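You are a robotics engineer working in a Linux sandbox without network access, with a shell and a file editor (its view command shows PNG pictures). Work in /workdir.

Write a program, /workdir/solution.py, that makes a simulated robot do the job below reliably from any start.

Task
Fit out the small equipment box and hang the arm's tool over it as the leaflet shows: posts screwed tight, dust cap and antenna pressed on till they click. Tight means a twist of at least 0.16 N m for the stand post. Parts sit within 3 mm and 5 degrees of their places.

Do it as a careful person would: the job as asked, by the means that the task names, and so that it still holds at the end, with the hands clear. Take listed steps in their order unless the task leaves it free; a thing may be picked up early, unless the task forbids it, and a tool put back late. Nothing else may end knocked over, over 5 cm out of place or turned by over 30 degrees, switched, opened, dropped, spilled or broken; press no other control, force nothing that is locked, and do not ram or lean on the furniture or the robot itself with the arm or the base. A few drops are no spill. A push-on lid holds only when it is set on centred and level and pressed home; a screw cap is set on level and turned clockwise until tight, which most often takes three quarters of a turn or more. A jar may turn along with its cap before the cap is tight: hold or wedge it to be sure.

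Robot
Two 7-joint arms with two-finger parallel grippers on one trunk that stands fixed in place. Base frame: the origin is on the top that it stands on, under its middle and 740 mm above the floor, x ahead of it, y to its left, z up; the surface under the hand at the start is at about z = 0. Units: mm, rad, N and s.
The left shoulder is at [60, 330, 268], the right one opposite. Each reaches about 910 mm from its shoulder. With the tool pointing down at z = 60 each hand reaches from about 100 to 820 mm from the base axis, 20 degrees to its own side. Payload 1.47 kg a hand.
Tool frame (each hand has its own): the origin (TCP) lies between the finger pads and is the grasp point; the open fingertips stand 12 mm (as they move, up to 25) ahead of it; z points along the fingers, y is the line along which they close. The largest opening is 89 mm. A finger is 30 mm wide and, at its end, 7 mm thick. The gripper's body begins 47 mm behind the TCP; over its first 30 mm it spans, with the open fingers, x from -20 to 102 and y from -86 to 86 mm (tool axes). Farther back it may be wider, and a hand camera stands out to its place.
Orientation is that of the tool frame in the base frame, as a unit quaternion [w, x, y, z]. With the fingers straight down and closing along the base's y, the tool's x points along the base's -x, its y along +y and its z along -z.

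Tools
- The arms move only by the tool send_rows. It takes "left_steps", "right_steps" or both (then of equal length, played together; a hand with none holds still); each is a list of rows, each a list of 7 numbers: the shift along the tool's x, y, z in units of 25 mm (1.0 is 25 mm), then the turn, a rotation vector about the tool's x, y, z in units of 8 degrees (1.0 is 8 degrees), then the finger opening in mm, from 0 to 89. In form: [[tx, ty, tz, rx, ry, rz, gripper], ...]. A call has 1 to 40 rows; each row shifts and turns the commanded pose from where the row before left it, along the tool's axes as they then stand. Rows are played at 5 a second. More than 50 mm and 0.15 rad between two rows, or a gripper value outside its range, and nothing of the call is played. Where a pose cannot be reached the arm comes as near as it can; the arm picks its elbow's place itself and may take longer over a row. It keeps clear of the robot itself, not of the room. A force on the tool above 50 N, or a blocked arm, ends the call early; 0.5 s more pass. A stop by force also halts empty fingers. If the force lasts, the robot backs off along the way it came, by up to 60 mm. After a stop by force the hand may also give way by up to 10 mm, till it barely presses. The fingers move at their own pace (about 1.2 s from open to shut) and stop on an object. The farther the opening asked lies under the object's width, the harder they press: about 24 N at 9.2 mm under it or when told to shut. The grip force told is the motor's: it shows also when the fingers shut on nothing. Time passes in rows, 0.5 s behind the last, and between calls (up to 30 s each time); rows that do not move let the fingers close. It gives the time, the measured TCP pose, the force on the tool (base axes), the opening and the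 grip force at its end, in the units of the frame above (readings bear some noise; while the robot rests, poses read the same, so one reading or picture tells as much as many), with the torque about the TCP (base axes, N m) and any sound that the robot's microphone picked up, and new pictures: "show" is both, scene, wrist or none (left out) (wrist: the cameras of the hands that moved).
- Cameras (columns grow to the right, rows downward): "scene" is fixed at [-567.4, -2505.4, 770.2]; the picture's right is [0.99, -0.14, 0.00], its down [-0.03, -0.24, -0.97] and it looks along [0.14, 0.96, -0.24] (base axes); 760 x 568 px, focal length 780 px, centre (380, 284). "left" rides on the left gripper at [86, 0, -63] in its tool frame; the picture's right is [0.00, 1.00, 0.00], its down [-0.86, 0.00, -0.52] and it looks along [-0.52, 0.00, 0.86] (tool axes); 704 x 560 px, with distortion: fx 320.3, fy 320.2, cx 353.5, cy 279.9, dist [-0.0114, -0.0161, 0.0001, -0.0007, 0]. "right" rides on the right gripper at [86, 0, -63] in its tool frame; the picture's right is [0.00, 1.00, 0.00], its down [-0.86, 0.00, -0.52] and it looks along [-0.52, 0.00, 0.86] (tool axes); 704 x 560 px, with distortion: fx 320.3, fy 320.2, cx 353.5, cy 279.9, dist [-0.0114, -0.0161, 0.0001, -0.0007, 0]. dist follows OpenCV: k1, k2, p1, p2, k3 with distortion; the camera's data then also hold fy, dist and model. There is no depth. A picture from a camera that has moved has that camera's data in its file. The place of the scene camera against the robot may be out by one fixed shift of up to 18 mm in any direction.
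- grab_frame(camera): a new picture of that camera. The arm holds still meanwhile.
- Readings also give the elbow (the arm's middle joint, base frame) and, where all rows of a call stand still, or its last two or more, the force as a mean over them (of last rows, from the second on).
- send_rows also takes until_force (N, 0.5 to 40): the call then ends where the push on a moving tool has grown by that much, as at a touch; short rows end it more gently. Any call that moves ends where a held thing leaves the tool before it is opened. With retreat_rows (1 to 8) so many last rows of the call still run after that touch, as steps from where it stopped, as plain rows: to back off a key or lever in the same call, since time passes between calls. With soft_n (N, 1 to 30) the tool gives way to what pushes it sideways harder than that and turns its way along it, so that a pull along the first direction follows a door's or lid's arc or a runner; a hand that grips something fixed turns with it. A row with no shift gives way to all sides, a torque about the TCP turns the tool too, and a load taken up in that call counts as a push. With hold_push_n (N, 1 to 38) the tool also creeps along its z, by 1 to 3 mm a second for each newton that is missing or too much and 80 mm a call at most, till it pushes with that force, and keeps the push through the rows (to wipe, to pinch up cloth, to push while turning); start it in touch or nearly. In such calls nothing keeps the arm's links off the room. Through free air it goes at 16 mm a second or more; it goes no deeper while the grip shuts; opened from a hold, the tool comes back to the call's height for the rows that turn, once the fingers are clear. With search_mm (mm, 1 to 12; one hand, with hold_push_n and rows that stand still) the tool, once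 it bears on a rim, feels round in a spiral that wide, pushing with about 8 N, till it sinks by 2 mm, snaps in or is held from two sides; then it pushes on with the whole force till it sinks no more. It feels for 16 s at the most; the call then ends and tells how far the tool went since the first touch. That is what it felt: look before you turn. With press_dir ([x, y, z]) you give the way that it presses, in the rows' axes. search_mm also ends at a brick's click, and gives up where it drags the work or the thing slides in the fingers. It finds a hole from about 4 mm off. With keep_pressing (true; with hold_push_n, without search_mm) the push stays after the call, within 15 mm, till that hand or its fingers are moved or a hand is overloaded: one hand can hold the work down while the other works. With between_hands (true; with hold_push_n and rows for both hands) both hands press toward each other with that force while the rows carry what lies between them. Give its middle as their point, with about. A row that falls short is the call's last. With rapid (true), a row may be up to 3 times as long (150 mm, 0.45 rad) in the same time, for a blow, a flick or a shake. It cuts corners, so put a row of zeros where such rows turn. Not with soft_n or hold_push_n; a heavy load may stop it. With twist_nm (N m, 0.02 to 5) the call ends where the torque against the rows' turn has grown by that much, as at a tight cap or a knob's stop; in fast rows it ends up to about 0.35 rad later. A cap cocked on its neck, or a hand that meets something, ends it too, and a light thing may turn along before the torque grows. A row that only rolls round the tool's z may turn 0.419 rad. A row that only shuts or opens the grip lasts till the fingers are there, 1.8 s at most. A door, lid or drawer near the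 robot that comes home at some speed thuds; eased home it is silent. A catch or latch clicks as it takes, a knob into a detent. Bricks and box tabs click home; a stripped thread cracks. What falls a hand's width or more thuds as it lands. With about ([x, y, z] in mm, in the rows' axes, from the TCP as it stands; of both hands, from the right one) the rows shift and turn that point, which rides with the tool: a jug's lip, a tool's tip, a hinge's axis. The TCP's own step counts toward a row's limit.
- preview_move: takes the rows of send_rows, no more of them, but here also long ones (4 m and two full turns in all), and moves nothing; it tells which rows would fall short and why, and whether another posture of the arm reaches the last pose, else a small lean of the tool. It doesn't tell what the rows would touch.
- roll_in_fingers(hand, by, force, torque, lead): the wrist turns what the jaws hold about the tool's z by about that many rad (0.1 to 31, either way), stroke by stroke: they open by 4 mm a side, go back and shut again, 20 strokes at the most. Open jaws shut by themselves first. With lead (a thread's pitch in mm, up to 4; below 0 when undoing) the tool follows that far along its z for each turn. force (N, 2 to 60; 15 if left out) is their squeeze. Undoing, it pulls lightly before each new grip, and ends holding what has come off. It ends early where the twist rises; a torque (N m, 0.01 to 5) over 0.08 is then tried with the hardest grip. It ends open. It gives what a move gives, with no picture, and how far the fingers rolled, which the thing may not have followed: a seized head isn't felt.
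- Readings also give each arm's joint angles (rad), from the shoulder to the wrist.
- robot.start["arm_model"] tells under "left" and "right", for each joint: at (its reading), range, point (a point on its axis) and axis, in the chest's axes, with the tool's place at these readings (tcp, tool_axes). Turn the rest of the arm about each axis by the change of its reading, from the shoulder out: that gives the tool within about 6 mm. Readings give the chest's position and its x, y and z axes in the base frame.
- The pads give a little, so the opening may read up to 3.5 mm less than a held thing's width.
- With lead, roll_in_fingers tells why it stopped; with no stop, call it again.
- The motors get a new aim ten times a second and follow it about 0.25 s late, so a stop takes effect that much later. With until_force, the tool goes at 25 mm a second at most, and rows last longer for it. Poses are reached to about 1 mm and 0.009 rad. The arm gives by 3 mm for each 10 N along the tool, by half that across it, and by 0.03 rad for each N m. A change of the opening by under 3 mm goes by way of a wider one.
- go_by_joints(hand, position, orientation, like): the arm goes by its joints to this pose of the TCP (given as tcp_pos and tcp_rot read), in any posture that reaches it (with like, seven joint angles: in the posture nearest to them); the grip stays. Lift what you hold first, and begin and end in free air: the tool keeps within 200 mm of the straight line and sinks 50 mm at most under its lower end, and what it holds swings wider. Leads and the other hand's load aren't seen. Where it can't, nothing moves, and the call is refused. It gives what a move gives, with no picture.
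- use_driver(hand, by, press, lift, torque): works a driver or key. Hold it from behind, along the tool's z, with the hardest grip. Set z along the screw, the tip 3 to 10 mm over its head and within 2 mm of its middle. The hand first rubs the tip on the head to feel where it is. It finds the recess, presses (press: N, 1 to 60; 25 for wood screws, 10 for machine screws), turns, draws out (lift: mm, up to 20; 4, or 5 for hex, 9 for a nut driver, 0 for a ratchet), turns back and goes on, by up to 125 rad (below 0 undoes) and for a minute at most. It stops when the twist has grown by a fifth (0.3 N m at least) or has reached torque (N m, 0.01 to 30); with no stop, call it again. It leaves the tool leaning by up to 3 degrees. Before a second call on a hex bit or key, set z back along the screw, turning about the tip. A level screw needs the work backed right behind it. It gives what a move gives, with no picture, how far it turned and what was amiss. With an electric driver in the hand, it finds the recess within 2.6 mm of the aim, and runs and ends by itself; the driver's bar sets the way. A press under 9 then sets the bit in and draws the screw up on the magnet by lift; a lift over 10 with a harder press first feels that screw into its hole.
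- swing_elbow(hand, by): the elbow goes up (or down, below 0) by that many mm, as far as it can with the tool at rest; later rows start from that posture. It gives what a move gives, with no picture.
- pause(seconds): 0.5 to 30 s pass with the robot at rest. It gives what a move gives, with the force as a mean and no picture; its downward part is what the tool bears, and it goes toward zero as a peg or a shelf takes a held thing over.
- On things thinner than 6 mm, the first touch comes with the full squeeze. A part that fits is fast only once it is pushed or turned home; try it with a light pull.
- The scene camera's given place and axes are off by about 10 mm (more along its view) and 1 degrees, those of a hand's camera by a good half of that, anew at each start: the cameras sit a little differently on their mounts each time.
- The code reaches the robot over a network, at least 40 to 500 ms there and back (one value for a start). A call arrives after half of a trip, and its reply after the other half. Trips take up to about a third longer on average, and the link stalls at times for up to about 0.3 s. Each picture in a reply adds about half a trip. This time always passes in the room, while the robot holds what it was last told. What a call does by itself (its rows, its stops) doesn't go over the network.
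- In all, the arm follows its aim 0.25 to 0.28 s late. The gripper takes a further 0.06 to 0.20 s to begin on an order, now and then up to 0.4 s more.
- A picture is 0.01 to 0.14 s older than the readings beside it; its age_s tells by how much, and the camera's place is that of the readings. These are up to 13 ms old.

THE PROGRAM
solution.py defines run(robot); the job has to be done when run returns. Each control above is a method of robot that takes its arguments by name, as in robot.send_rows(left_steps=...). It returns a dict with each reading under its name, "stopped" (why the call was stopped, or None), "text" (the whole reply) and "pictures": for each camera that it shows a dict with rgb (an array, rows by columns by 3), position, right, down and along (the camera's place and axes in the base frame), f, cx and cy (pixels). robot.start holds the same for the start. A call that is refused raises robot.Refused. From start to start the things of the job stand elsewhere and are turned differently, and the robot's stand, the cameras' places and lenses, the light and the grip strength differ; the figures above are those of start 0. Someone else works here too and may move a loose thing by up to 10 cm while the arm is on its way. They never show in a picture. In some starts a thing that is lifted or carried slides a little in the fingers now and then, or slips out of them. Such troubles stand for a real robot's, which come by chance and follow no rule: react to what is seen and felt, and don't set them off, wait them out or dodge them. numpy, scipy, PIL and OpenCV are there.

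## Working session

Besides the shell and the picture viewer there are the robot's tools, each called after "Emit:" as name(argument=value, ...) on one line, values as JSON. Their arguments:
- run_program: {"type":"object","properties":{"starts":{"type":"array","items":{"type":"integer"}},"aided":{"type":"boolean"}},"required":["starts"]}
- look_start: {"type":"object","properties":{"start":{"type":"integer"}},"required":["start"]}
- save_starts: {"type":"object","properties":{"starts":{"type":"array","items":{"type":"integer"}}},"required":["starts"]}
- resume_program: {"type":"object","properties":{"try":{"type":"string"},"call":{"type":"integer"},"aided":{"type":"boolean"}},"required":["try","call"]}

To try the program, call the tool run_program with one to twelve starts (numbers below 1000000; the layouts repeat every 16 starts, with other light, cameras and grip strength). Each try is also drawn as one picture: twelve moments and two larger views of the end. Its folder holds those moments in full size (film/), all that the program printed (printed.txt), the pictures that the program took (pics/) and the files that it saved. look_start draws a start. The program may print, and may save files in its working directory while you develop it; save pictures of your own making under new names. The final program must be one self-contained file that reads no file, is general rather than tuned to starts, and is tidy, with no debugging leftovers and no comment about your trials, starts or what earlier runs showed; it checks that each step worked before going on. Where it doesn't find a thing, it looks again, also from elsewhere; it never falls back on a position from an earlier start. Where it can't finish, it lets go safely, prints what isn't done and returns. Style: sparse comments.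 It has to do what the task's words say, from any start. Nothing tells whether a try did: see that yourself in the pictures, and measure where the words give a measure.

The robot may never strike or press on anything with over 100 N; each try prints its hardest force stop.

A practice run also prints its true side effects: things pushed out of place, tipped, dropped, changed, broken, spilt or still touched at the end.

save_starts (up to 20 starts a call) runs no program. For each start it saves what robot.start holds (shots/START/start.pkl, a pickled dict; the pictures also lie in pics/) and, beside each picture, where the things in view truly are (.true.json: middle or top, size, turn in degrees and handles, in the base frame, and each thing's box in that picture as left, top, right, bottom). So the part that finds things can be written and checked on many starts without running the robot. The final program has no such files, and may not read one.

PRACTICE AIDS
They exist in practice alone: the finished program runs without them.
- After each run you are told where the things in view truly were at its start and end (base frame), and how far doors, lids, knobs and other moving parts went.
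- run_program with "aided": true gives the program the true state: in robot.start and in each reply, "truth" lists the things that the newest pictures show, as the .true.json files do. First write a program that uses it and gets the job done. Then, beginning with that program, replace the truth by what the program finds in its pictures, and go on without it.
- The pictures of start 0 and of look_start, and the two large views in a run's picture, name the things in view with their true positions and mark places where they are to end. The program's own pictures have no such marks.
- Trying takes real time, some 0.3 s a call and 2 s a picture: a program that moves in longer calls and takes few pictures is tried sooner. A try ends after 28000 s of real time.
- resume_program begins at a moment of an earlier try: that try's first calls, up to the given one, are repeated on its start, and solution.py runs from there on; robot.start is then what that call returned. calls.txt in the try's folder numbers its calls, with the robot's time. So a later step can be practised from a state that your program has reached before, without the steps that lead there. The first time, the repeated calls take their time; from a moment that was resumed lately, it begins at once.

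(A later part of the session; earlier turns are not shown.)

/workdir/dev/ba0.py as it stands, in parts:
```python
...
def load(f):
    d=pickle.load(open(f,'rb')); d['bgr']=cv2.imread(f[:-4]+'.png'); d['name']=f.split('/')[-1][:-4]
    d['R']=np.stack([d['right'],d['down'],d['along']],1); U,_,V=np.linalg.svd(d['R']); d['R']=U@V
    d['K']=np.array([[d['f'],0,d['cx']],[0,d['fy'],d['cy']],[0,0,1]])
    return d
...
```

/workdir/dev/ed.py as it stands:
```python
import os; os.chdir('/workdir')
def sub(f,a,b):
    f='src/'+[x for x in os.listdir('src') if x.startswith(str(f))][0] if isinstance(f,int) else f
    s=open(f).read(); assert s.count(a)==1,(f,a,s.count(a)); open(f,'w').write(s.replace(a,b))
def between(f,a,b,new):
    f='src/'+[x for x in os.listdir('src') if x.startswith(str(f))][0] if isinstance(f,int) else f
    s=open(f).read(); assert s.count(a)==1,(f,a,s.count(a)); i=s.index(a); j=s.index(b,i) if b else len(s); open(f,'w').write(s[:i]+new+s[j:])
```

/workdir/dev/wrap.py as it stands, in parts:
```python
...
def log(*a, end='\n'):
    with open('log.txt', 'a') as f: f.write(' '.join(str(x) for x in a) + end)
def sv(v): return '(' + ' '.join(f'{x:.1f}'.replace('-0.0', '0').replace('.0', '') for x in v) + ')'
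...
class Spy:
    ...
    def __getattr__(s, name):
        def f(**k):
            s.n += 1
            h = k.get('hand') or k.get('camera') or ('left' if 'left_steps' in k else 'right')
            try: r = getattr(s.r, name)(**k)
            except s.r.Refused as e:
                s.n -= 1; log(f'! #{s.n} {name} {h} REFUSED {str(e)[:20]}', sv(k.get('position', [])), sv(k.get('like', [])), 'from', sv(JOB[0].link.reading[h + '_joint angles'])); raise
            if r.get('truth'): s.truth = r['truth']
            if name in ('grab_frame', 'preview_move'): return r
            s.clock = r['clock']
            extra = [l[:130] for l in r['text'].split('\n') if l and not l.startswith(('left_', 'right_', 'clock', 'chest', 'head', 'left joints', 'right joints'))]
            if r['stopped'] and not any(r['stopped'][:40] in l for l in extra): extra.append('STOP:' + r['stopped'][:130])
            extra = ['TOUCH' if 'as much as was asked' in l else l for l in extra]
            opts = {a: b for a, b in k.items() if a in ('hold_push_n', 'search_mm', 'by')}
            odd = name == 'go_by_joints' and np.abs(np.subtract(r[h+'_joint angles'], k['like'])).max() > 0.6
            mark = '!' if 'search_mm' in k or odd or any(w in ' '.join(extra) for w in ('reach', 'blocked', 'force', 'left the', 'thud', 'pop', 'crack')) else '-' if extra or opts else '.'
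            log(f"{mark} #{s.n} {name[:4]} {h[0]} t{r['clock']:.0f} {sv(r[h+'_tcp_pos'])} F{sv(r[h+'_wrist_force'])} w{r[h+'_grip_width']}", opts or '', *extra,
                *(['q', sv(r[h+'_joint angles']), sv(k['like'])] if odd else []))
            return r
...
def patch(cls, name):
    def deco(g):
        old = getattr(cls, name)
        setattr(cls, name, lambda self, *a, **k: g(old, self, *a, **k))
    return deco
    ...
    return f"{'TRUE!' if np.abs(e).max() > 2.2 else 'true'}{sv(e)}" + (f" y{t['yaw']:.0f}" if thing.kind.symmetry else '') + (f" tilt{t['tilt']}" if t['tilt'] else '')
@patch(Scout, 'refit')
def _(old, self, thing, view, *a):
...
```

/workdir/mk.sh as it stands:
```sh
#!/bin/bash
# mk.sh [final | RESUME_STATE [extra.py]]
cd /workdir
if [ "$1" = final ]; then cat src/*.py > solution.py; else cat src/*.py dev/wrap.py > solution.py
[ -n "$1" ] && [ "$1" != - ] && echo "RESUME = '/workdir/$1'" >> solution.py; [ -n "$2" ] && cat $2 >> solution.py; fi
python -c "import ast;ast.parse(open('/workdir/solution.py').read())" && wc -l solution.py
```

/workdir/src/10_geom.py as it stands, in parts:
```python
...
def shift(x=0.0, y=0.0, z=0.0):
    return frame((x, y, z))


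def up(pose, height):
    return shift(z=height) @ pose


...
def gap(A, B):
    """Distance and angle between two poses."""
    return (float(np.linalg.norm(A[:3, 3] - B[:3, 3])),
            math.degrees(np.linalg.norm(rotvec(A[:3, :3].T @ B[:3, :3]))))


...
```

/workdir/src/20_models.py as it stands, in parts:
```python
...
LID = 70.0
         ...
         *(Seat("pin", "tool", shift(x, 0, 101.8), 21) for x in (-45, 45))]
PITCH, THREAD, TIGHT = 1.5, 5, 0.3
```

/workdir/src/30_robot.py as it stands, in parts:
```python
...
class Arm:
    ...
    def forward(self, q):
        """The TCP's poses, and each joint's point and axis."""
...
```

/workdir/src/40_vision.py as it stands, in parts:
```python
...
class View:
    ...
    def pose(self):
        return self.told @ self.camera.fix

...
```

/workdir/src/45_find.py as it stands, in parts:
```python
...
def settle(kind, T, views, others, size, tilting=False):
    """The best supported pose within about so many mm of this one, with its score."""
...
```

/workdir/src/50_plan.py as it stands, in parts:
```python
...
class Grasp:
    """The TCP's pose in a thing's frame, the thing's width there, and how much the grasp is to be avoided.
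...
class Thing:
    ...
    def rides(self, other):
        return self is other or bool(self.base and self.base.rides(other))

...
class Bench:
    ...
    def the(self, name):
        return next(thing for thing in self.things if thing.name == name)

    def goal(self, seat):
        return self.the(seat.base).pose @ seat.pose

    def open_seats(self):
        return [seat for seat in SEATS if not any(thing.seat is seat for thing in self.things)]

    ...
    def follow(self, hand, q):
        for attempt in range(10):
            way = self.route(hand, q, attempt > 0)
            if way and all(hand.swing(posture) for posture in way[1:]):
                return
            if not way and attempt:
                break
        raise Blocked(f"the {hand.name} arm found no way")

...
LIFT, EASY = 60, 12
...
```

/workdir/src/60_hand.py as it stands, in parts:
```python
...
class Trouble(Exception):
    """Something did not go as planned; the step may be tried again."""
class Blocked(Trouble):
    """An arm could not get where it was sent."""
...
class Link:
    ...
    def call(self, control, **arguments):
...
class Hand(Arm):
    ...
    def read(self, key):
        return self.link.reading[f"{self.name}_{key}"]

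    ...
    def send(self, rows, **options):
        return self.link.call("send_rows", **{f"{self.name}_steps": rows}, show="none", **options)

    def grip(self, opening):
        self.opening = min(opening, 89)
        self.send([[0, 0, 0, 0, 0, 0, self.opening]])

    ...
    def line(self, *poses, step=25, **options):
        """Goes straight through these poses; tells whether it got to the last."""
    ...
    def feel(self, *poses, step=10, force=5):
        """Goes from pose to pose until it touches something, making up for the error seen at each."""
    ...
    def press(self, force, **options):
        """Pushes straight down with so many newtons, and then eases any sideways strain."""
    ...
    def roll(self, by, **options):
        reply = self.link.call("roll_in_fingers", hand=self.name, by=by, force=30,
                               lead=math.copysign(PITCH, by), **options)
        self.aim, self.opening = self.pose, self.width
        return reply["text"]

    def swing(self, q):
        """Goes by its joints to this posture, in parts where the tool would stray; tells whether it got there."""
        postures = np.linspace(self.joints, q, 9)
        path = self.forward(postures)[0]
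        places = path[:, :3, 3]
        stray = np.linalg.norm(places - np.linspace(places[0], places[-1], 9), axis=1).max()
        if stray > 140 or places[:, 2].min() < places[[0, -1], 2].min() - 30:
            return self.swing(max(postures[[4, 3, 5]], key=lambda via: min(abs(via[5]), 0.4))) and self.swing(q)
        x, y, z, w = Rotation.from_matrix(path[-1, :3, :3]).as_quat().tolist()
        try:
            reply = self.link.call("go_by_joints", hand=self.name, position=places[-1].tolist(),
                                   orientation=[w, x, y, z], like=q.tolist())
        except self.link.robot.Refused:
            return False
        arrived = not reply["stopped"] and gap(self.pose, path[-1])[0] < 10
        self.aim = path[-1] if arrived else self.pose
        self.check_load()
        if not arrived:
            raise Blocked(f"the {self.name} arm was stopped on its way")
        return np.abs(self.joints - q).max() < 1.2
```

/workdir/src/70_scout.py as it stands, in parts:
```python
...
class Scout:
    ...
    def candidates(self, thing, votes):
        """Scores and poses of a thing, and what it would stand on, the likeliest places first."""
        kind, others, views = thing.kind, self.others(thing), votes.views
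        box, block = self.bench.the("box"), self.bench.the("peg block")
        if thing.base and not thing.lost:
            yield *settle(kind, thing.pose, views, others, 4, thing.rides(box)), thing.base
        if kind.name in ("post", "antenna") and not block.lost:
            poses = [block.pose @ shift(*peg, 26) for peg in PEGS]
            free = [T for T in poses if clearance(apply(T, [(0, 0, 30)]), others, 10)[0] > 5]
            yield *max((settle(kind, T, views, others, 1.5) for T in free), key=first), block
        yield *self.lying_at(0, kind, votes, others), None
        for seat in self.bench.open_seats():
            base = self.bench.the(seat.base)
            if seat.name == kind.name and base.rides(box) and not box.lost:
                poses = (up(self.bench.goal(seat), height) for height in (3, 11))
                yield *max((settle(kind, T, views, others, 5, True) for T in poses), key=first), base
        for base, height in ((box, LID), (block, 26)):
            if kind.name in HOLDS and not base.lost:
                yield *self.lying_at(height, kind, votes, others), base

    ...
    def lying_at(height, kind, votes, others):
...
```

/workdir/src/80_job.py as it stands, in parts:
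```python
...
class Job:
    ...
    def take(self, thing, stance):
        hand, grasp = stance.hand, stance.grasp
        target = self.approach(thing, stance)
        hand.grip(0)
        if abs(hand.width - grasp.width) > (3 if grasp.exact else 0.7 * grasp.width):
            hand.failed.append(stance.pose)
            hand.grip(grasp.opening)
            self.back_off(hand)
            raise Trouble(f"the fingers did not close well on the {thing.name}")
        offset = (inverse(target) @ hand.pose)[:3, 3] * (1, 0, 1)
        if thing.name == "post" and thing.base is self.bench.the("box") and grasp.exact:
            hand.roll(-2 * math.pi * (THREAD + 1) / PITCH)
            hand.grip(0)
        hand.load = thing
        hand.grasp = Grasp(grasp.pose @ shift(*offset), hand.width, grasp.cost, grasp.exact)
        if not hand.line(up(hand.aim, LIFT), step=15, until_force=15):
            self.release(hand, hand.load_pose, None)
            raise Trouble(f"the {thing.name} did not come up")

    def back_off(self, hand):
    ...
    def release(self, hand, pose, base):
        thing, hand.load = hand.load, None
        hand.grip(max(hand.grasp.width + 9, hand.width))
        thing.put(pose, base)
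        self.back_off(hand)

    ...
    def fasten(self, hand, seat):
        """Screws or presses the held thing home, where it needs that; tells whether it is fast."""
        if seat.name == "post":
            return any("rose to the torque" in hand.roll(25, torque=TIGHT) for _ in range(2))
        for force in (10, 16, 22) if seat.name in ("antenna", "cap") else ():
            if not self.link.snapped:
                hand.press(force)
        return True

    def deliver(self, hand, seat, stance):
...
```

```bash
cd /workdir && cat > dev/x_twist.py <<'E'
def run(robot):
    robot.start['arm_model'] = pickle.load(open('/workdir/runs/018_start3/start.pk', 'rb'))['arm_model']
    J = Job(Spy(robot)); h = J.hands[1]; h.opening = h.width
    def twist(tag, nm, deg, n):
        h.grip(0); m0 = h.read('moment')
        r = h.send([[0, 0, 0, 0, 0, deg / 8, 0]] * n, twist_nm=nm); 
        log('+', tag, m0, h.read('moment'), r['stopped'], 'turned', gap(h.aim, h.pose)); h.aim = h.pose
    twist('A', 0.25, 1, 30)
    h.grip(36)
    twist('B', 0.25, 1, 30)
    h.grip(36)
    for k in range(3):
        t = h.roll(-12); log('+ undo', h.width, h.read('grip_force'), h.pose[2, 3], [l for l in t.split('\n') if not l.startswith(('left_', 'right_', 'clock', 'chest'))])
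        if h.width < 30: break
    h.grip(0); h.opening = 0
    log('+ lift', h.line(up(h.aim, 25), step=5, until_force=10))
    h.feel(up(h.aim, -30), step=4)
    twist('loose', 0.25, 1, 30)
    for by in (10, 20):
        t = h.roll(by, torque=TIGHT)
    twist('C', 0.2, 1, 30)
    h.grip(36)
    twist('D', 0.2, 3, 10)
    h.grip(36)
E
./mk.sh - dev/x_twist.py
```

```text
1957 solution.py
```

Emit:
resume_program(try="018_start3", call=93, aided=true)

```text
start 3: the program ran to its end; ended at 596 s after 21 calls; force stops 0; side effects: none; picture: runs/022_start3/film.png
truly, at the start (base frame, mm): small round nest middle [511.0, 203.0, 27.0], turned 33.0 degrees; small oblong nest middle [206.0, -189.0, 27.0], turned 145.0 degrees; red lock pin middle [472.0, -307.0, 8.0], turned -134.0 degrees; red lock pin middle [539.0, -367.0, 8.0], turned -138.0 degrees; tool bridge middle [332.0, 134.0, 6.0], turned -11.0 degrees; gripper tool middle [143.0, 188.0, 65.0], turned -103.0 degrees; stub antenna middle [301.0, -390.0, 77.0], turned -85.0 degrees; stand post middle [347.0, -345.0, 88.0], turned -85.0 degrees; stand post middle [355.0, -425.0, 88.0], turned -85.0 degrees; small equipment box middle [360.0, -90.0, 50.0], turned -90.0 degrees; peg block middle [301.0, -390.0, 19.0], turned -85.0 degrees; transit cradle middle [340.0, 270.0, 53.0], turned -90.0 degrees; tool stand leaflet middle [618.0, -85.0, 133.0], turned -87.0 degrees
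truly, at the end (base frame, mm): small round nest middle [511.0, 203.0, 27.0], turned 33.0 degrees; small oblong nest middle [206.0, -189.0, 27.0], turned 145.0 degrees; red lock pin middle [472.0, -307.0, 8.0], turned -134.0 degrees; red lock pin middle [539.0, -367.0, 8.0], turned -138.0 degrees; tool bridge middle [332.0, 134.0, 6.0], turned -11.0 degrees; stub antenna middle [301.0, -390.0, 77.0], turned -85.0 degrees; stand post middle [396.0, -175.0, 132.0], turned 142.0 degrees; stand post middle [396.0, -5.0, 132.0], turned -15.0 degrees; small equipment box middle [360.0, -90.0, 50.0], turned -90.0 degrees; tool stand leaflet middle [618.0, -85.0, 133.0], turned -87.0 degrees; peg block middle [301.0, -390.0, 19.0], turned -85.0 degrees; transit cradle middle [340.0, 270.0, 53.0], turned -90.0 degrees
```

```bash
cd /workdir && cut -c1-330 runs/022_start3/log.txt
```

```text
. #1 send r t368 (395.6 -175.6 168.9) F(0.8 -0.1 -0.2) w26.4 
- #2 send r t375 (394.9 -175.5 169) F(-1 -1.1 -0.5) w25.6  stopped in row 19 (right hand): the torque grew by the amount asked; the commanded pose is now the measured one
+ A [0.0, 0.0, 0.01] [0.01, -0.01, -0.01] stopped in row 19 (right hand): the torque grew by the amount asked; the commanded pose is now the measured one turned (0.7141428428543279, 17.40115552052605)
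. #3 send r t376 (394.9 -175.5 168.9) F(-0.8 0.6 -0.3) w36.3 
. #4 send r t378 (394.9 -175.4 168.9) F(0.5 0.7 0) w25.5 
- #5 send r t379 (394.9 -175.4 168.9) F(0.4 0.2 0.1) w25.5  stopped in row 3 (right hand): the torque grew by the amount asked; the commanded pose is now the measured one
+ B [0.01, 0.03, 0.01] [0.01, -0.01, 0.11] stopped in row 3 (right hand): the torque grew by the amount asked; the commanded pose is now the measured one turned (0.14142135623730148, 1.0564526964924625)
. #6 send r t380 (394.9 -175.4 168.9) F(-1 0.2 -0.2) w36.2 
- #7 roll r t439 (395.9 -174.9 172) F(-0.3 -0.4 0.5) w40.4 {'by': -12} fingers rolled: -12.008 strokes: 6
+ undo 40 0.0 172.0 ['fingers rolled: -12.008', 'strokes: 6']
- #8 roll r t475 (397.2 -174.1 178.6) F(-0.3 -0.1 -1.3) w25.9 {'by': -12} fingers rolled: -9.774 strokes: 4 stopped: it has come off its thread and is still held
+ undo 26 23.0 178.6 ['fingers rolled: -9.774', 'strokes: 4', 'stopped: it has come off its thread and is still held']
. #9 send r t476 (397.1 -174.1 178.4) F(0.2 -0.3 -2.1) w25.9 
. #10 send r t478 (397.7 -173.2 203.5) F(-0.5 0.3 -0.7) w25.9 
+ lift True
. #11 send r t480 (397.3 -174.5 173.6) F(-0.9 -2.9 -1.2) w25.9 
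. #12 send r t481 (397.3 -174.5 173.6) F(-1 -2.3 -0.7) w25.9 
. #13 send r t488 (397.3 -175.2 173.6) F(-2.6 -3.1 -0.6) w25.9 
+ loose [-0.05, -0.02, 0.02] [0.03, -0.05, 0.01] None turned (1.1045361017187225, 30.05122160454514)
- #14 roll r t519 (396.6 -174.9 171) F(0.6 -0.6 -0.3) w39.3 {'by': 10} fingers rolled: 10.001 strokes: 4
- #15 roll r t589 (394.5 -176.3 172.3) F(-1 -0.7 -0.2) w40.4 {'by': 20} fingers rolled: 17.802 strokes: 7
. #16 send r t590 (394.3 -175.1 172.8) F(-0.5 3.2 -0.3) w25.4 
- #17 send r t591 (394.4 -175.1 172.8) F(0 0.7 0.5) w25.4  stopped in row 3 (right hand): the torque grew by the amount asked; the commanded pose is now the measured one
+ C [0.07, 0.02, 0.05] [0.05, -0.02, -0.01] stopped in row 3 (right hand): the torque grew by the amount asked; the commanded pose is now the measured one turned (1.3038404810405473, 0.41287794465832445)
. #18 send r t593 (394.4 -175.2 172.7) F(0 0.7 1) w36.3 
. #19 send r t594 (394.4 -175.1 172.8) F(0.2 -0.4 0.4) w25.7 
- #20 send r t595 (394.4 -175.2 172.7) F(0.6 -0.5 -0.6) w26.1  stopped in row 2 (right hand): the torque grew by the amount asked; the commanded pose is now the measured one
+ D [-0.01, -0.04, 0.0] [-0.03, 0.02, 0.09] stopped in row 2 (right hand): the torque grew by the amount asked; the commanded pose is now the measured one turned (0.14142135623732158, 0.5119897806381881)
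. #21 send r t596 (394.4 -175.2 172.7) F(0.3 0.1 -0.5) w35.4 
```

```bash
cd /workdir && cat > /tmp/e.py <<'E'
exec(open('/workdir/dev/ed.py').read())
sub(20,'PITCH, THREAD, TIGHT = 1.5, 5, 0.3','PITCH, THREAD, TIGHT = 1.5, 5, 0.23')
between(60,'''    def swing(self, q):''',None,'''    def twist(self, torque):
        """Turns what the fingers grip slowly clockwise; tells whether it resists with this torque."""
        self.grip(0)
        reply = self.send([[0, 0, 0, 0, 0, 0.2, 0]] * 30, twist_nm=torque)
        self.aim = self.pose
        return "torque grew" in (reply["stopped"] or "") or self.read("moment")[2] > 0.85 * torque

    def by_joints(self, pose, q):
        x, y, z, w = Rotation.from_matrix(pose[:3, :3]).as_quat().tolist()
        try:
            self.link.call("go_by_joints", hand=self.name, position=pose[:3, 3].tolist(),
                           orientation=[w, x, y, z], like=q.tolist())
        except self.link.robot.Refused:
            return False
        self.aim = pose if gap(self.pose, pose)[0] < 10 else self.pose
        return True

    def swing(self, start, q):
        """Follows a straight move of the joints, by rows where it has a load; tells whether it got there."""
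        postures = np.linspace(start, q, max(9, int(np.abs(q - start).max() / 0.12)))
        path = self.forward(postures)[0]
        places = path[:, :3, 3]
        stray = np.linalg.norm(places - np.linspace(places[0], places[-1], len(places)), axis=1).max()
        if not self.load and (stray > 140 or places[:, 2].min() < places[[0, -1], 2].min() - 30):
            via = max((start + s * (q - start) for s in (0.5, 0.38, 0.62)), key=lambda v: min(abs(v[5]), 0.4))
            return self.swing(start, via) and self.swing(via, q)
        if self.load or not self.by_joints(path[-1], q):
            self.line(*path[1:], step=45)
        if self.link.reading["stopped"]:
            raise Blocked(f"the {self.name} arm was stopped on its way")
        return gap(self.pose, path[-1])[0] < 10 and np.abs(self.joints - q).max() < 1.2
''')
sub(50,'all(hand.swing(posture) for posture in way[1:])','all(hand.swing(a, b) for a, b in zip(way, way[1:]))')
sub(80,'''            hand.roll(-2 * math.pi * (THREAD + 1) / PITCH)
            hand.grip(0)
''','''            self.unscrew(hand)
''')
sub(80,'''        hand.load = thing
        hand.grasp = Grasp(grasp.pose @ shift(*offset), hand.width, grasp.cost, grasp.exact)
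        if not hand.line(up(hand.aim, LIFT), step=15, until_force=15):
            self.release(hand, hand.load_pose, None)
            raise Trouble(f"the {thing.name} did not come up")
''','''        hand.load, source = thing, (thing.pose, thing.base)
        hand.grasp = Grasp(grasp.pose @ shift(*offset), hand.width, grasp.cost, grasp.exact)
        if not hand.line(up(hand.aim, LIFT), step=15, until_force=15):
            hand.feel(target, step=5, force=3)
            self.release(hand, *source)
            raise Trouble(f"the {thing.name} did not come up")

    @staticmethod
    def unscrew(hand):
        for _ in range(2):
            if "come off" in hand.roll(-14):
                break
        hand.grip(0)
''')
sub(80,'''        if seat.name == "post":
            return any("rose to the torque" in hand.roll(25, torque=TIGHT) for _ in range(2))
        for force in (10, 16, 22) if seat.name in ("antenna", "cap") else ():
            if not self.link.snapped:
                hand.press(force)
        return True
''','''        for by in (18, 6, 8) if seat.name == "post" else ():
            hand.roll(by, torque=TIGHT)
            if hand.twist(TIGHT):
                return True
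        for force in (10, 16, 22) if seat.name in ("antenna", "cap") else ():
            if not self.link.snapped:
                hand.press(force)
        return seat.name != "post"
''')
between(70,'''        yield *self.lying_at(0, kind, votes, others), None
''','''        for base, height in ((box, LID)''','''        for seat in self.bench.open_seats():
            base = self.bench.the(seat.base)
            if seat.name == kind.name and thing.local is not None and base.rides(box) and not box.lost:
                poses = (up(self.bench.goal(seat), height) for height in (3, 11))
                yield *max((settle(kind, T, views, others, 5, True) for T in poses), key=first), base
        yield *self.lying_at(0, kind, votes, others), None
''')
sub('dev/wrap.py',"('hold_push_n', 'search_mm', 'by')","('hold_push_n', 'search_mm', 'by', 'twist_nm')")
s=open('dev/wrap.py').read()
s=s.replace("@patch(Scout, 'refit')","""@patch(Hand, 'swing')
def _(old, self, a, q):
    ok = old(self, a, q); d = np.abs(self.joints - q).max()
    if not ok or d > 0.5: log('!', 'swing', self.name, ok, 'load' if self.load else '', sv(a), '->', sv(q), 'got', sv(self.joints))
    return ok
@patch(Scout, 'refit')""",1)
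open('dev/wrap.py','w').write(s)
E
python /tmp/e.py && ./mk.sh
```

```text
1958 solution.py
```

Emit:
run_program(starts=[0,4,6,7,10,11,12,13,14,15], aided=true)

```text
start 0: the program ran to its end; ended at 1252 s after 484 calls; force stops 0; side effects: none; picture: runs/023_start0/film.png
truly, at the start (base frame, mm): small round nest middle [206.0, 51.0, 27.0], turned -157.0 degrees; small oblong nest middle [196.0, -168.0, 27.0], turned -98.0 degrees; red lock pin middle [260.0, -417.0, 8.0], turned 78.0 degrees; red lock pin middle [193.0, -300.0, 8.0], turned 92.0 degrees; tool bridge middle [364.0, 141.0, 6.0], turned -9.0 degrees; gripper tool middle [121.0, 198.0, 65.0], turned 66.0 degrees; yellow dust cap middle [552.0, 174.0, 10.0], turned 166.0 degrees; stub antenna middle [403.0, -354.0, 77.0], turned -98.0 degrees; stand post middle [458.0, -322.0, 88.0], turned -98.0 degrees; stand post middle [447.0, -401.0, 88.0], turned -98.0 degrees; small equipment box middle [360.0, -90.0, 50.0], turned -90.0 degrees; peg block middle [403.0, -354.0, 19.0], turned -98.0 degrees; tool stand leaflet middle [621.0, -88.0, 133.0], turned -87.0 degrees; transit cradle middle [340.0, 270.0, 53.0], turned -90.0 degrees
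truly, at the end (base frame, mm): small round nest middle [310.0, 9.0, 97.0], turned -142.0 degrees; small oblong nest middle [310.0, -178.0, 97.0], turned 90.0 degrees; red lock pin middle [397.0, -135.0, 195.0], turned 177.0 degrees; red lock pin middle [397.0, -45.0, 195.0], turned -106.0 degrees; tool bridge middle [397.0, -89.0, 181.0], turned -90.0 degrees; gripper tool middle [397.0, -89.0, 158.0], turned -90.0 degrees; yellow dust cap middle [302.0, -82.0, 98.0], turned 1.0 degrees; stub antenna middle [430.0, -223.0, 127.0], turned -105.0 degrees; stand post middle [396.0, -175.0, 132.0], turned -64.0 degrees; stand post middle [396.0, -5.0, 132.0], turned -35.0 degrees; peg block middle [403.0, -354.0, 19.0], turned -98.0 degrees; transit cradle middle [340.0, 270.0, 53.0], turned -90.0 degrees
The box is fitted out and the tool hangs over it.

start 4: the program ran to its end; ended at 826 s after 310 calls; force stops 0; side effects: none; picture: runs/023_start4/film.png
truly, at the start (base frame, mm): small round nest middle [210.0, 74.0, 27.0], turned 19.0 degrees; small oblong nest middle [168.0, -191.0, 27.0], turned 93.0 degrees; red lock pin middle [220.0, -121.0, 8.0], turned -107.0 degrees; tool bridge middle [399.0, 345.0, 6.0], turned 1.0 degrees; gripper tool middle [89.0, 465.0, 65.0], turned 6.0 degrees; yellow dust cap middle [169.0, 167.0, 10.0], turned 120.0 degrees; stub antenna middle [377.0, -214.0, 77.0], turned -113.0 degrees; stand post middle [438.0, -196.0, 88.0], turned -113.0 degrees; stand post middle [408.0, -270.0, 88.0], turned -113.0 degrees; small equipment box middle [360.0, 110.0, 50.0], turned -90.0 degrees; transit cradle middle [340.0, 470.0, 53.0], turned -90.0 degrees; peg block middle [377.0, -214.0, 19.0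], turned -113.0 degrees; tool stand leaflet middle [629.0, 92.0, 133.0], turned -91.0 degrees
truly, at the end (base frame, mm): small round nest middle [310.0, 208.0, 97.0], turned 80.0 degrees; small oblong nest middle [310.0, 22.0, 97.0], turned -90.0 degrees; red lock pin middle [397.0, 64.0, 195.0], turned -156.0 degrees; red lock pin middle [396.0, 154.0, 195.0], turned -37.0 degrees; tool bridge middle [396.0, 109.0, 181.0], turned -90.0 degrees; gripper tool middle [397.0, 109.0, 158.0], turned -90.0 degrees; yellow dust cap middle [302.0, 118.0, 98.0], turned 165.0 degrees; stub antenna middle [430.0, -23.0, 127.0], turned -105.0 degrees; stand post middle [396.0, 25.0, 132.0], turned -99.0 degrees; stand post middle [396.0, 195.0, 132.0], turned -48.0 degrees; transit cradle middle [340.0, 470.0, 53.0], turned -90.0 degrees
The box is fitted out and the tool hangs over it.

start 6: the program ran to its end; ended at 899 s after 328 calls; force stops 0; side effects: none; picture: runs/023_start6/film.png
truly, at the start (base frame, mm): small round nest middle [7.0, 226.0, 27.0], turned 57.0 degrees; small oblong nest middle [30.0, -150.0, 27.0], turned 104.0 degrees; red lock pin middle [274.0, -321.0, 8.0], turned 49.0 degrees; tool bridge middle [312.0, 223.0, 6.0], turned -2.0 degrees; gripper tool middle [331.0, 363.0, 39.0], turned -38.0 degrees; yellow dust cap middle [68.0, 153.0, 10.0], turned -160.0 degrees; stub antenna middle [312.0, -258.0, 77.0], turned -110.0 degrees; stand post middle [373.0, -237.0, 88.0], turned -110.0 degrees; stand post middle [346.0, -312.0, 88.0], turned -110.0 degrees; tool stand leaflet middle [530.0, 2.0, 133.0], turned -90.0 degrees; transit cradle middle [219.0, 372.0, 53.0], turned -125.0 degrees; small equipment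 box middle [260.0, 10.0, 50.0], turned -90.0 degrees; peg block middle [312.0, -258.0, 19.0], turned -110.0 degrees
truly, at the end (base frame, mm): small round nest middle [209.0, 108.0, 97.0], turned 86.0 degrees; small oblong nest middle [210.0, -77.0, 97.0], turned -90.0 degrees; red lock pin middle [384.0, -481.0, 8.0], turned 0.0 degrees; red lock pin middle [274.0, -321.0, 8.0], turned 49.0 degrees; tool bridge middle [312.0, 223.0, 6.0], turned -2.0 degrees; gripper tool middle [331.0, 363.0, 39.0], turned -38.0 degrees; yellow dust cap middle [65.0, 161.0, 10.0], turned -160.0 degrees; stub antenna middle [330.0, -123.0, 127.0], turned -105.0 degrees; stand post middle [296.0, 95.0, 132.0], turned -79.0 degrees; stand post middle [296.0, -75.0, 132.0], turned -40.0 degrees; transit cradle middle [219.0, 372.0, 53.0], turned -125.0 degrees
Stopped: there is no place to set the cap down.
Not fitted: cap, bridge, tool, pin, pin.

start 7: the program ran to its end; ended at 858 s after 357 calls; force stops 0; side effects: none; picture: runs/023_start7/film.png
truly, at the start (base frame, mm): small round nest middle [202.0, 131.0, 27.0], turned -56.0 degrees; small oblong nest middle [204.0, -211.0, 27.0], turned 41.0 degrees; red lock pin middle [412.0, -369.0, 8.0], turned -138.0 degrees; red lock pin middle [161.0, -25.0, 8.0], turned -14.0 degrees; tool bridge middle [391.0, 253.0, 6.0], turned 1.0 degrees; gripper tool middle [204.0, 426.0, 65.0], turned -106.0 degrees; yellow dust cap middle [102.0, 229.0, 10.0], turned 122.0 degrees; stub antenna middle [392.0, -246.0, 77.0], turned -96.0 degrees; stand post middle [446.0, -212.0, 88.0], turned -96.0 degrees; stand post middle [437.0, -291.0, 88.0], turned -96.0 degrees; small equipment box middle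 [360.0, 10.0, 50.0], turned -90.0 degrees; tool stand leaflet middle [604.0, -43.0, 133.0], turned -84.0 degrees; peg block middle [392.0, -246.0, 19.0], turned -96.0 degrees; transit cradle middle [340.0, 370.0, 53.0], turned -90.0 degrees
truly, at the end (base frame, mm): small round nest middle [310.0, 108.0, 97.0], turned -12.0 degrees; small oblong nest middle [310.0, -78.0, 97.0], turned 90.0 degrees; red lock pin middle [396.0, -35.0, 195.0], turned -150.0 degrees; red lock pin middle [396.0, 54.0, 195.0], turned -30.0 degrees; tool bridge middle [396.0, 10.0, 181.0], turned -90.0 degrees; gripper tool middle [396.0, 10.0, 158.0], turned -90.0 degrees; yellow dust cap middle [302.0, 18.0, 98.0], turned 92.0 degrees; stub antenna middle [430.0, -123.0, 127.0], turned -120.0 degrees; stand post middle [396.0, -75.0, 132.0], turned -84.0 degrees; stand post middle [396.0, 95.0, 132.0], turned -49.0 degrees; transit cradle middle [340.0, 370.0, 53.0], turned -90.0 degrees
The box is fitted out and the tool hangs over it.

start 10: the program ran to its end; ended at 945 s after 378 calls; force stops 0; side effects: none; picture: runs/023_start10/film.png
truly, at the start (base frame, mm): small round nest middle [151.0, 29.0, 27.0], turned 139.0 degrees; small oblong nest middle [188.0, -257.0, 27.0], turned 32.0 degrees; red lock pin middle [444.0, -365.0, 8.0], turned -171.0 degrees; red lock pin middle [496.0, -42.0, 8.0], turned -39.0 degrees; tool bridge middle [376.0, 210.0, 6.0], turned 1.0 degrees; gripper tool middle [208.0, 259.0, 65.0], turned 74.0 degrees; yellow dust cap middle [499.0, 408.0, 10.0], turned 110.0 degrees; stub antenna middle [376.0, -241.0, 77.0], turned -83.0 degrees; stand post middle [421.0, -196.0, 88.0], turned -83.0 degrees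; stand post middle [431.0, -275.0, 88.0], turned -83.0 degrees; peg block middle [376.0, -241.0, 19.0], turned -83.0 degrees; small equipment box middle [360.0, 10.0, 50.0], turned -90.0 degrees; transit cradle middle [340.0, 370.0, 53.0], turned -90.0 degrees; tool stand leaflet middle [634.0, 10.0, 133.0], turned -90.0 degrees
truly, at the end (base frame, mm): small round nest middle [310.0, 108.0, 97.0], turned 124.0 degrees; small oblong nest middle [310.0, -79.0, 97.0], turned -90.0 degrees; red lock pin middle [396.0, 54.0, 195.0], turned -65.0 degrees; red lock pin middle [396.0, -35.0, 195.0], turned 164.0 degrees; tool bridge middle [396.0, 10.0, 181.0], turned 90.0 degrees; gripper tool middle [396.0, 10.0, 158.0], turned -90.0 degrees; yellow dust cap middle [302.0, 18.0, 98.0], turned 21.0 degrees; stub antenna middle [430.0, -123.0, 127.0], turned -60.0 degrees; stand post middle [396.0, -75.0, 132.0], turned -70.0 degrees; stand post middle [396.0, 95.0, 132.0], turned -40.0 degrees; transit cradle middle [340.0, 370.0, 53.0], turned -90.0 degrees
The box is fitted out and the tool hangs over it.

start 11: the program ran to its end; ended at 972 s after 388 calls; force stops 0; side effects: none; picture: runs/023_start11/film.png
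truly, at the start (base frame, mm): small round nest middle [126.0, 18.0, 27.0], turned -109.0 degrees; small oblong nest middle [44.0, -197.0, 27.0], turned -107.0 degrees; red lock pin middle [139.0, -68.0, 8.0], turned 78.0 degrees; red lock pin middle [135.0, -116.0, 8.0], turned -69.0 degrees; tool bridge middle [397.0, 273.0, 6.0], turned 90.0 degrees; gripper tool middle [185.0, 329.0, 65.0], turned -90.0 degrees; yellow dust cap middle [124.0, 151.0, 10.0], turned -134.0 degrees; stub antenna middle [298.0, -287.0, 77.0], turned -87.0 degrees; stand post middle [346.0, -244.0, 88.0], turned -87.0 degrees; stand post middle [350.0, -324.0, 88.0], turned -87.0 degrees; tool stand leaflet middle [547.0, -97.0, 133.0], turned -94.0 degrees; small equipment box middle [310.0, -40.0, 50.0], turned -90.0 degrees; transit cradle middle [290.0, 320.0, 53.0], turned -90.0 degrees; peg block middle [298.0, -287.0, 19.0], turned -87.0 degrees
truly, at the end (base frame, mm): small round nest middle [259.0, 58.0, 97.0], turned -64.0 degrees; small oblong nest middle [260.0, -127.0, 97.0], turned -90.0 degrees; red lock pin middle [345.0, -85.0, 195.0], turned -153.0 degrees; red lock pin middle [346.0, 5.0, 195.0], turned -108.0 degrees; tool bridge middle [346.0, -40.0, 181.0], turned -90.0 degrees; gripper tool middle [346.0, -40.0, 158.0], turned 90.0 degrees; yellow dust cap middle [252.0, -32.0, 98.0], turned 0.0 degrees; stub antenna middle [380.0, -173.0, 127.0], turned -75.0 degrees; stand post middle [346.0, 45.0, 132.0], turned -70.0 degrees; stand post middle [346.0, -125.0, 132.0], turned -34.0 degrees; transit cradle middle [290.0, 320.0, 53.0], turned -90.0 degrees
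The box is fitted out and the tool hangs over it.

start 12: the program ran to its end; ended at 383 s after 220 calls; force stops 0; side effects: none; picture: runs/023_start12/film.png
truly, at the start (base frame, mm): small round nest middle [44.0, 130.0, 27.0], turned 108.0 degrees; small oblong nest middle [215.0, -45.0, 27.0], turned -79.0 degrees; red lock pin middle [224.0, -157.0, 8.0], turned 34.0 degrees; tool bridge middle [389.0, 241.0, 6.0], turned -8.0 degrees; gripper tool middle [170.0, 89.0, 65.0], turned -102.0 degrees; yellow dust cap middle [543.0, 339.0, 10.0], turned -150.0 degrees; stub antenna middle [293.0, -279.0, 77.0], turned -116.0 degrees; stand post middle [356.0, -265.0, 88.0], turned -116.0 degrees; stand post middle [321.0, -337.0, 88.0], turned -116.0 degrees; transit cradle middle [340.0, 370.0, 53.0], turned -90.0 degrees; small equipment box middle [360.0, 10.0, 50.0], turned -90.0 degrees; tool stand leaflet middle [603.0, -74.0, 133.0], turned -92.0 degrees; peg block middle [293.0, -279.0, 19.0], turned -116.0 degrees
truly, at the end (base frame, mm): small round nest middle [44.0, 130.0, 27.0], turned 108.0 degrees; small oblong nest middle [215.0, -45.0, 27.0], turned -79.0 degrees; red lock pin middle [224.0, -157.0, 8.0], turned 34.0 degrees; tool bridge middle [389.0, 241.0, 6.0], turned -8.0 degrees; gripper tool middle [170.0, 89.0, 65.0], turned -102.0 degrees; yellow dust cap middle [543.0, 339.0, 10.0], turned -150.0 degrees; stub antenna middle [293.0, -279.0, 77.0], turned -116.0 degrees; stand post middle [356.0, -265.0, 88.0], turned -116.0 degrees; stand post middle [321.0, -337.0, 88.0], turned -116.0 degrees; transit cradle middle [340.0, 370.0, 53.0], turned -90.0 degrees
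Stopped: the post could not be fitted.
Not fitted: post, post, round nest, oblong nest, antenna, cap, bridge, tool, pin, pin.

start 13: the program ran to its end; ended at 780 s after 342 calls; force stops 0; side effects: none; picture: runs/023_start13/film.png
truly, at the start (base frame, mm): small round nest middle [554.0, 251.0, 27.0], turned -52.0 degrees; small oblong nest middle [74.0, 80.0, 27.0], turned 97.0 degrees; red lock pin middle [292.0, 211.0, 8.0], turned -90.0 degrees; red lock pin middle [372.0, -139.0, 8.0], turned 37.0 degrees; tool bridge middle [266.0, 310.0, 6.0], turned -144.0 degrees; gripper tool middle [477.0, 445.0, 65.0], turned -134.0 degrees; yellow dust cap middle [532.0, 338.0, 10.0], turned -169.0 degrees; stub antenna middle [177.0, -50.0, 77.0], turned -146.0 degrees; stand post middle [238.0, -69.0, 88.0], turned -146.0 degrees; stand post middle [172.0, -114.0, 88.0], turned -146.0 degrees; tool stand leaflet middle [608.0, -1.0, 133.0], turned -138.0 degrees; small equipment box middle [403.0, 106.0, 50.0], turned -135.0 degrees; transit cradle middle [643.0, 375.0, 53.0], turned -135.0 degrees
truly, at the end (base frame, mm): small round nest middle [437.0, 210.0, 97.0], turned 83.0 degrees; small oblong nest middle [305.0, 79.0, 97.0], turned -135.0 degrees; red lock pin middle [460.0, 113.0, 195.0], turned -11.0 degrees; red lock pin middle [396.0, 48.0, 195.0], turned 99.0 degrees; tool bridge middle [428.0, 80.0, 181.0], turned -135.0 degrees; gripper tool middle [428.0, 80.0, 158.0], turned -134.0 degrees; yellow dust cap middle [368.0, 153.0, 98.0], turned -167.0 degrees; stub antenna middle [359.0, -38.0, 127.0], turned -135.0 degrees; stand post middle [489.0, 141.0, 132.0], turned -93.0 degrees; stand post middle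 [368.0, 20.0, 132.0], turned -125.0 degrees
The box is fitted out and the tool hangs over it.

start 14: the program ran to its end; ended at 914 s after 391 calls; force stops 0; side effects: none; picture: runs/023_start14/film.png
truly, at the start (base frame, mm): small round nest middle [99.0, 213.0, 27.0], turned -161.0 degrees; small oblong nest middle [153.0, -48.0, 27.0], turned -97.0 degrees; red lock pin middle [444.0, -343.0, 8.0], turned 173.0 degrees; red lock pin middle [242.0, -150.0, 8.0], turned -174.0 degrees; tool bridge middle [359.0, 242.0, 6.0], turned 3.0 degrees; gripper tool middle [177.0, 89.0, 65.0], turned 64.0 degrees; yellow dust cap middle [237.0, 389.0, 10.0], turned 84.0 degrees; stub antenna middle [368.0, -243.0, 77.0], turned -98.0 degrees; stand post middle [424.0, -210.0, 88.0], turned -98.0 degrees; stand post middle [412.0, -289.0, 88.0], turned -98.0 degrees; transit cradle middle [340.0, 370.0, 53.0], turned -90.0 degrees; small equipment box middle [360.0, 10.0, 50.0], turned -90.0 degrees; tool stand leaflet middle [584.0, 84.0, 133.0], turned -92.0 degrees; peg block middle [368.0, -243.0, 19.0], turned -98.0 degrees
truly, at the end (base frame, mm): small round nest middle [310.0, 108.0, 97.0], turned 169.0 degrees; small oblong nest middle [310.0, -78.0, 97.0], turned 90.0 degrees; red lock pin middle [397.0, 56.0, 195.0], turned -18.0 degrees; red lock pin middle [397.0, -34.0, 195.0], turned -178.0 degrees; tool bridge middle [396.0, 11.0, 181.0], turned 90.0 degrees; gripper tool middle [396.0, 11.0, 158.0], turned 90.0 degrees; yellow dust cap middle [302.0, 18.0, 98.0], turned -35.0 degrees; stub antenna middle [430.0, -123.0, 127.0], turned -75.0 degrees; stand post middle [396.0, -75.0, 132.0], turned -79.0 degrees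; stand post middle [396.0, 95.0, 132.0], turned -49.0 degrees; transit cradle middle [340.0, 370.0, 53.0], turned -90.0 degrees
The box is fitted out and the tool hangs over it.

start 15: the program ran to its end; ended at 798 s after 326 calls; force stops 0; side effects: none; picture: runs/023_start15/film.png
truly, at the start (base frame, mm): small round nest middle [439.0, 417.0, 27.0], turned 5.0 degrees; small oblong nest middle [211.0, 43.0, 27.0], turned -123.0 degrees; red lock pin middle [502.0, 101.0, 8.0], turned 1.0 degrees; red lock pin middle [227.0, -74.0, 8.0], turned -122.0 degrees; tool bridge middle [329.0, 283.0, 6.0], turned -8.0 degrees; gripper tool middle [252.0, 467.0, 65.0], turned -87.0 degrees; yellow dust cap middle [130.0, 90.0, 10.0], turned 137.0 degrees; stub antenna middle [249.0, -214.0, 77.0], turned -66.0 degrees; stand post middle [278.0, -157.0, 88.0], turned -66.0 degrees; stand post middle [311.0, -230.0, 88.0], turned -66.0 degrees; transit cradle middle [340.0, 420.0, 53.0], turned -90.0 degrees; small equipment box middle [360.0, 60.0, 50.0], turned -90.0 degrees; peg block middle [249.0, -214.0, 19.0], turned -66.0 degrees; tool stand leaflet middle [634.0, 60.0, 133.0], turned -90.0 degrees
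truly, at the end (base frame, mm): small round nest middle [310.0, 158.0, 97.0], turned -54.0 degrees; small oblong nest middle [310.0, -28.0, 97.0], turned -90.0 degrees; red lock pin middle [397.0, 16.0, 195.0], turned -167.0 degrees; red lock pin middle [397.0, 106.0, 195.0], turned -24.0 degrees; tool bridge middle [397.0, 60.0, 181.0], turned -90.0 degrees; gripper tool middle [397.0, 60.0, 158.0], turned -90.0 degrees; yellow dust cap middle [302.0, 68.0, 98.0], turned 167.0 degrees; stub antenna middle [430.0, -73.0, 127.0], turned -105.0 degrees; stand post middle [396.0, 145.0, 132.0], turned -12.0 degrees; stand post middle [396.0, -25.0, 132.0], turned -39.0 degrees; transit cradle middle [340.0, 420.0, 53.0], turned -90.0 degrees
The box is fitted out and the tool hangs over it.
```

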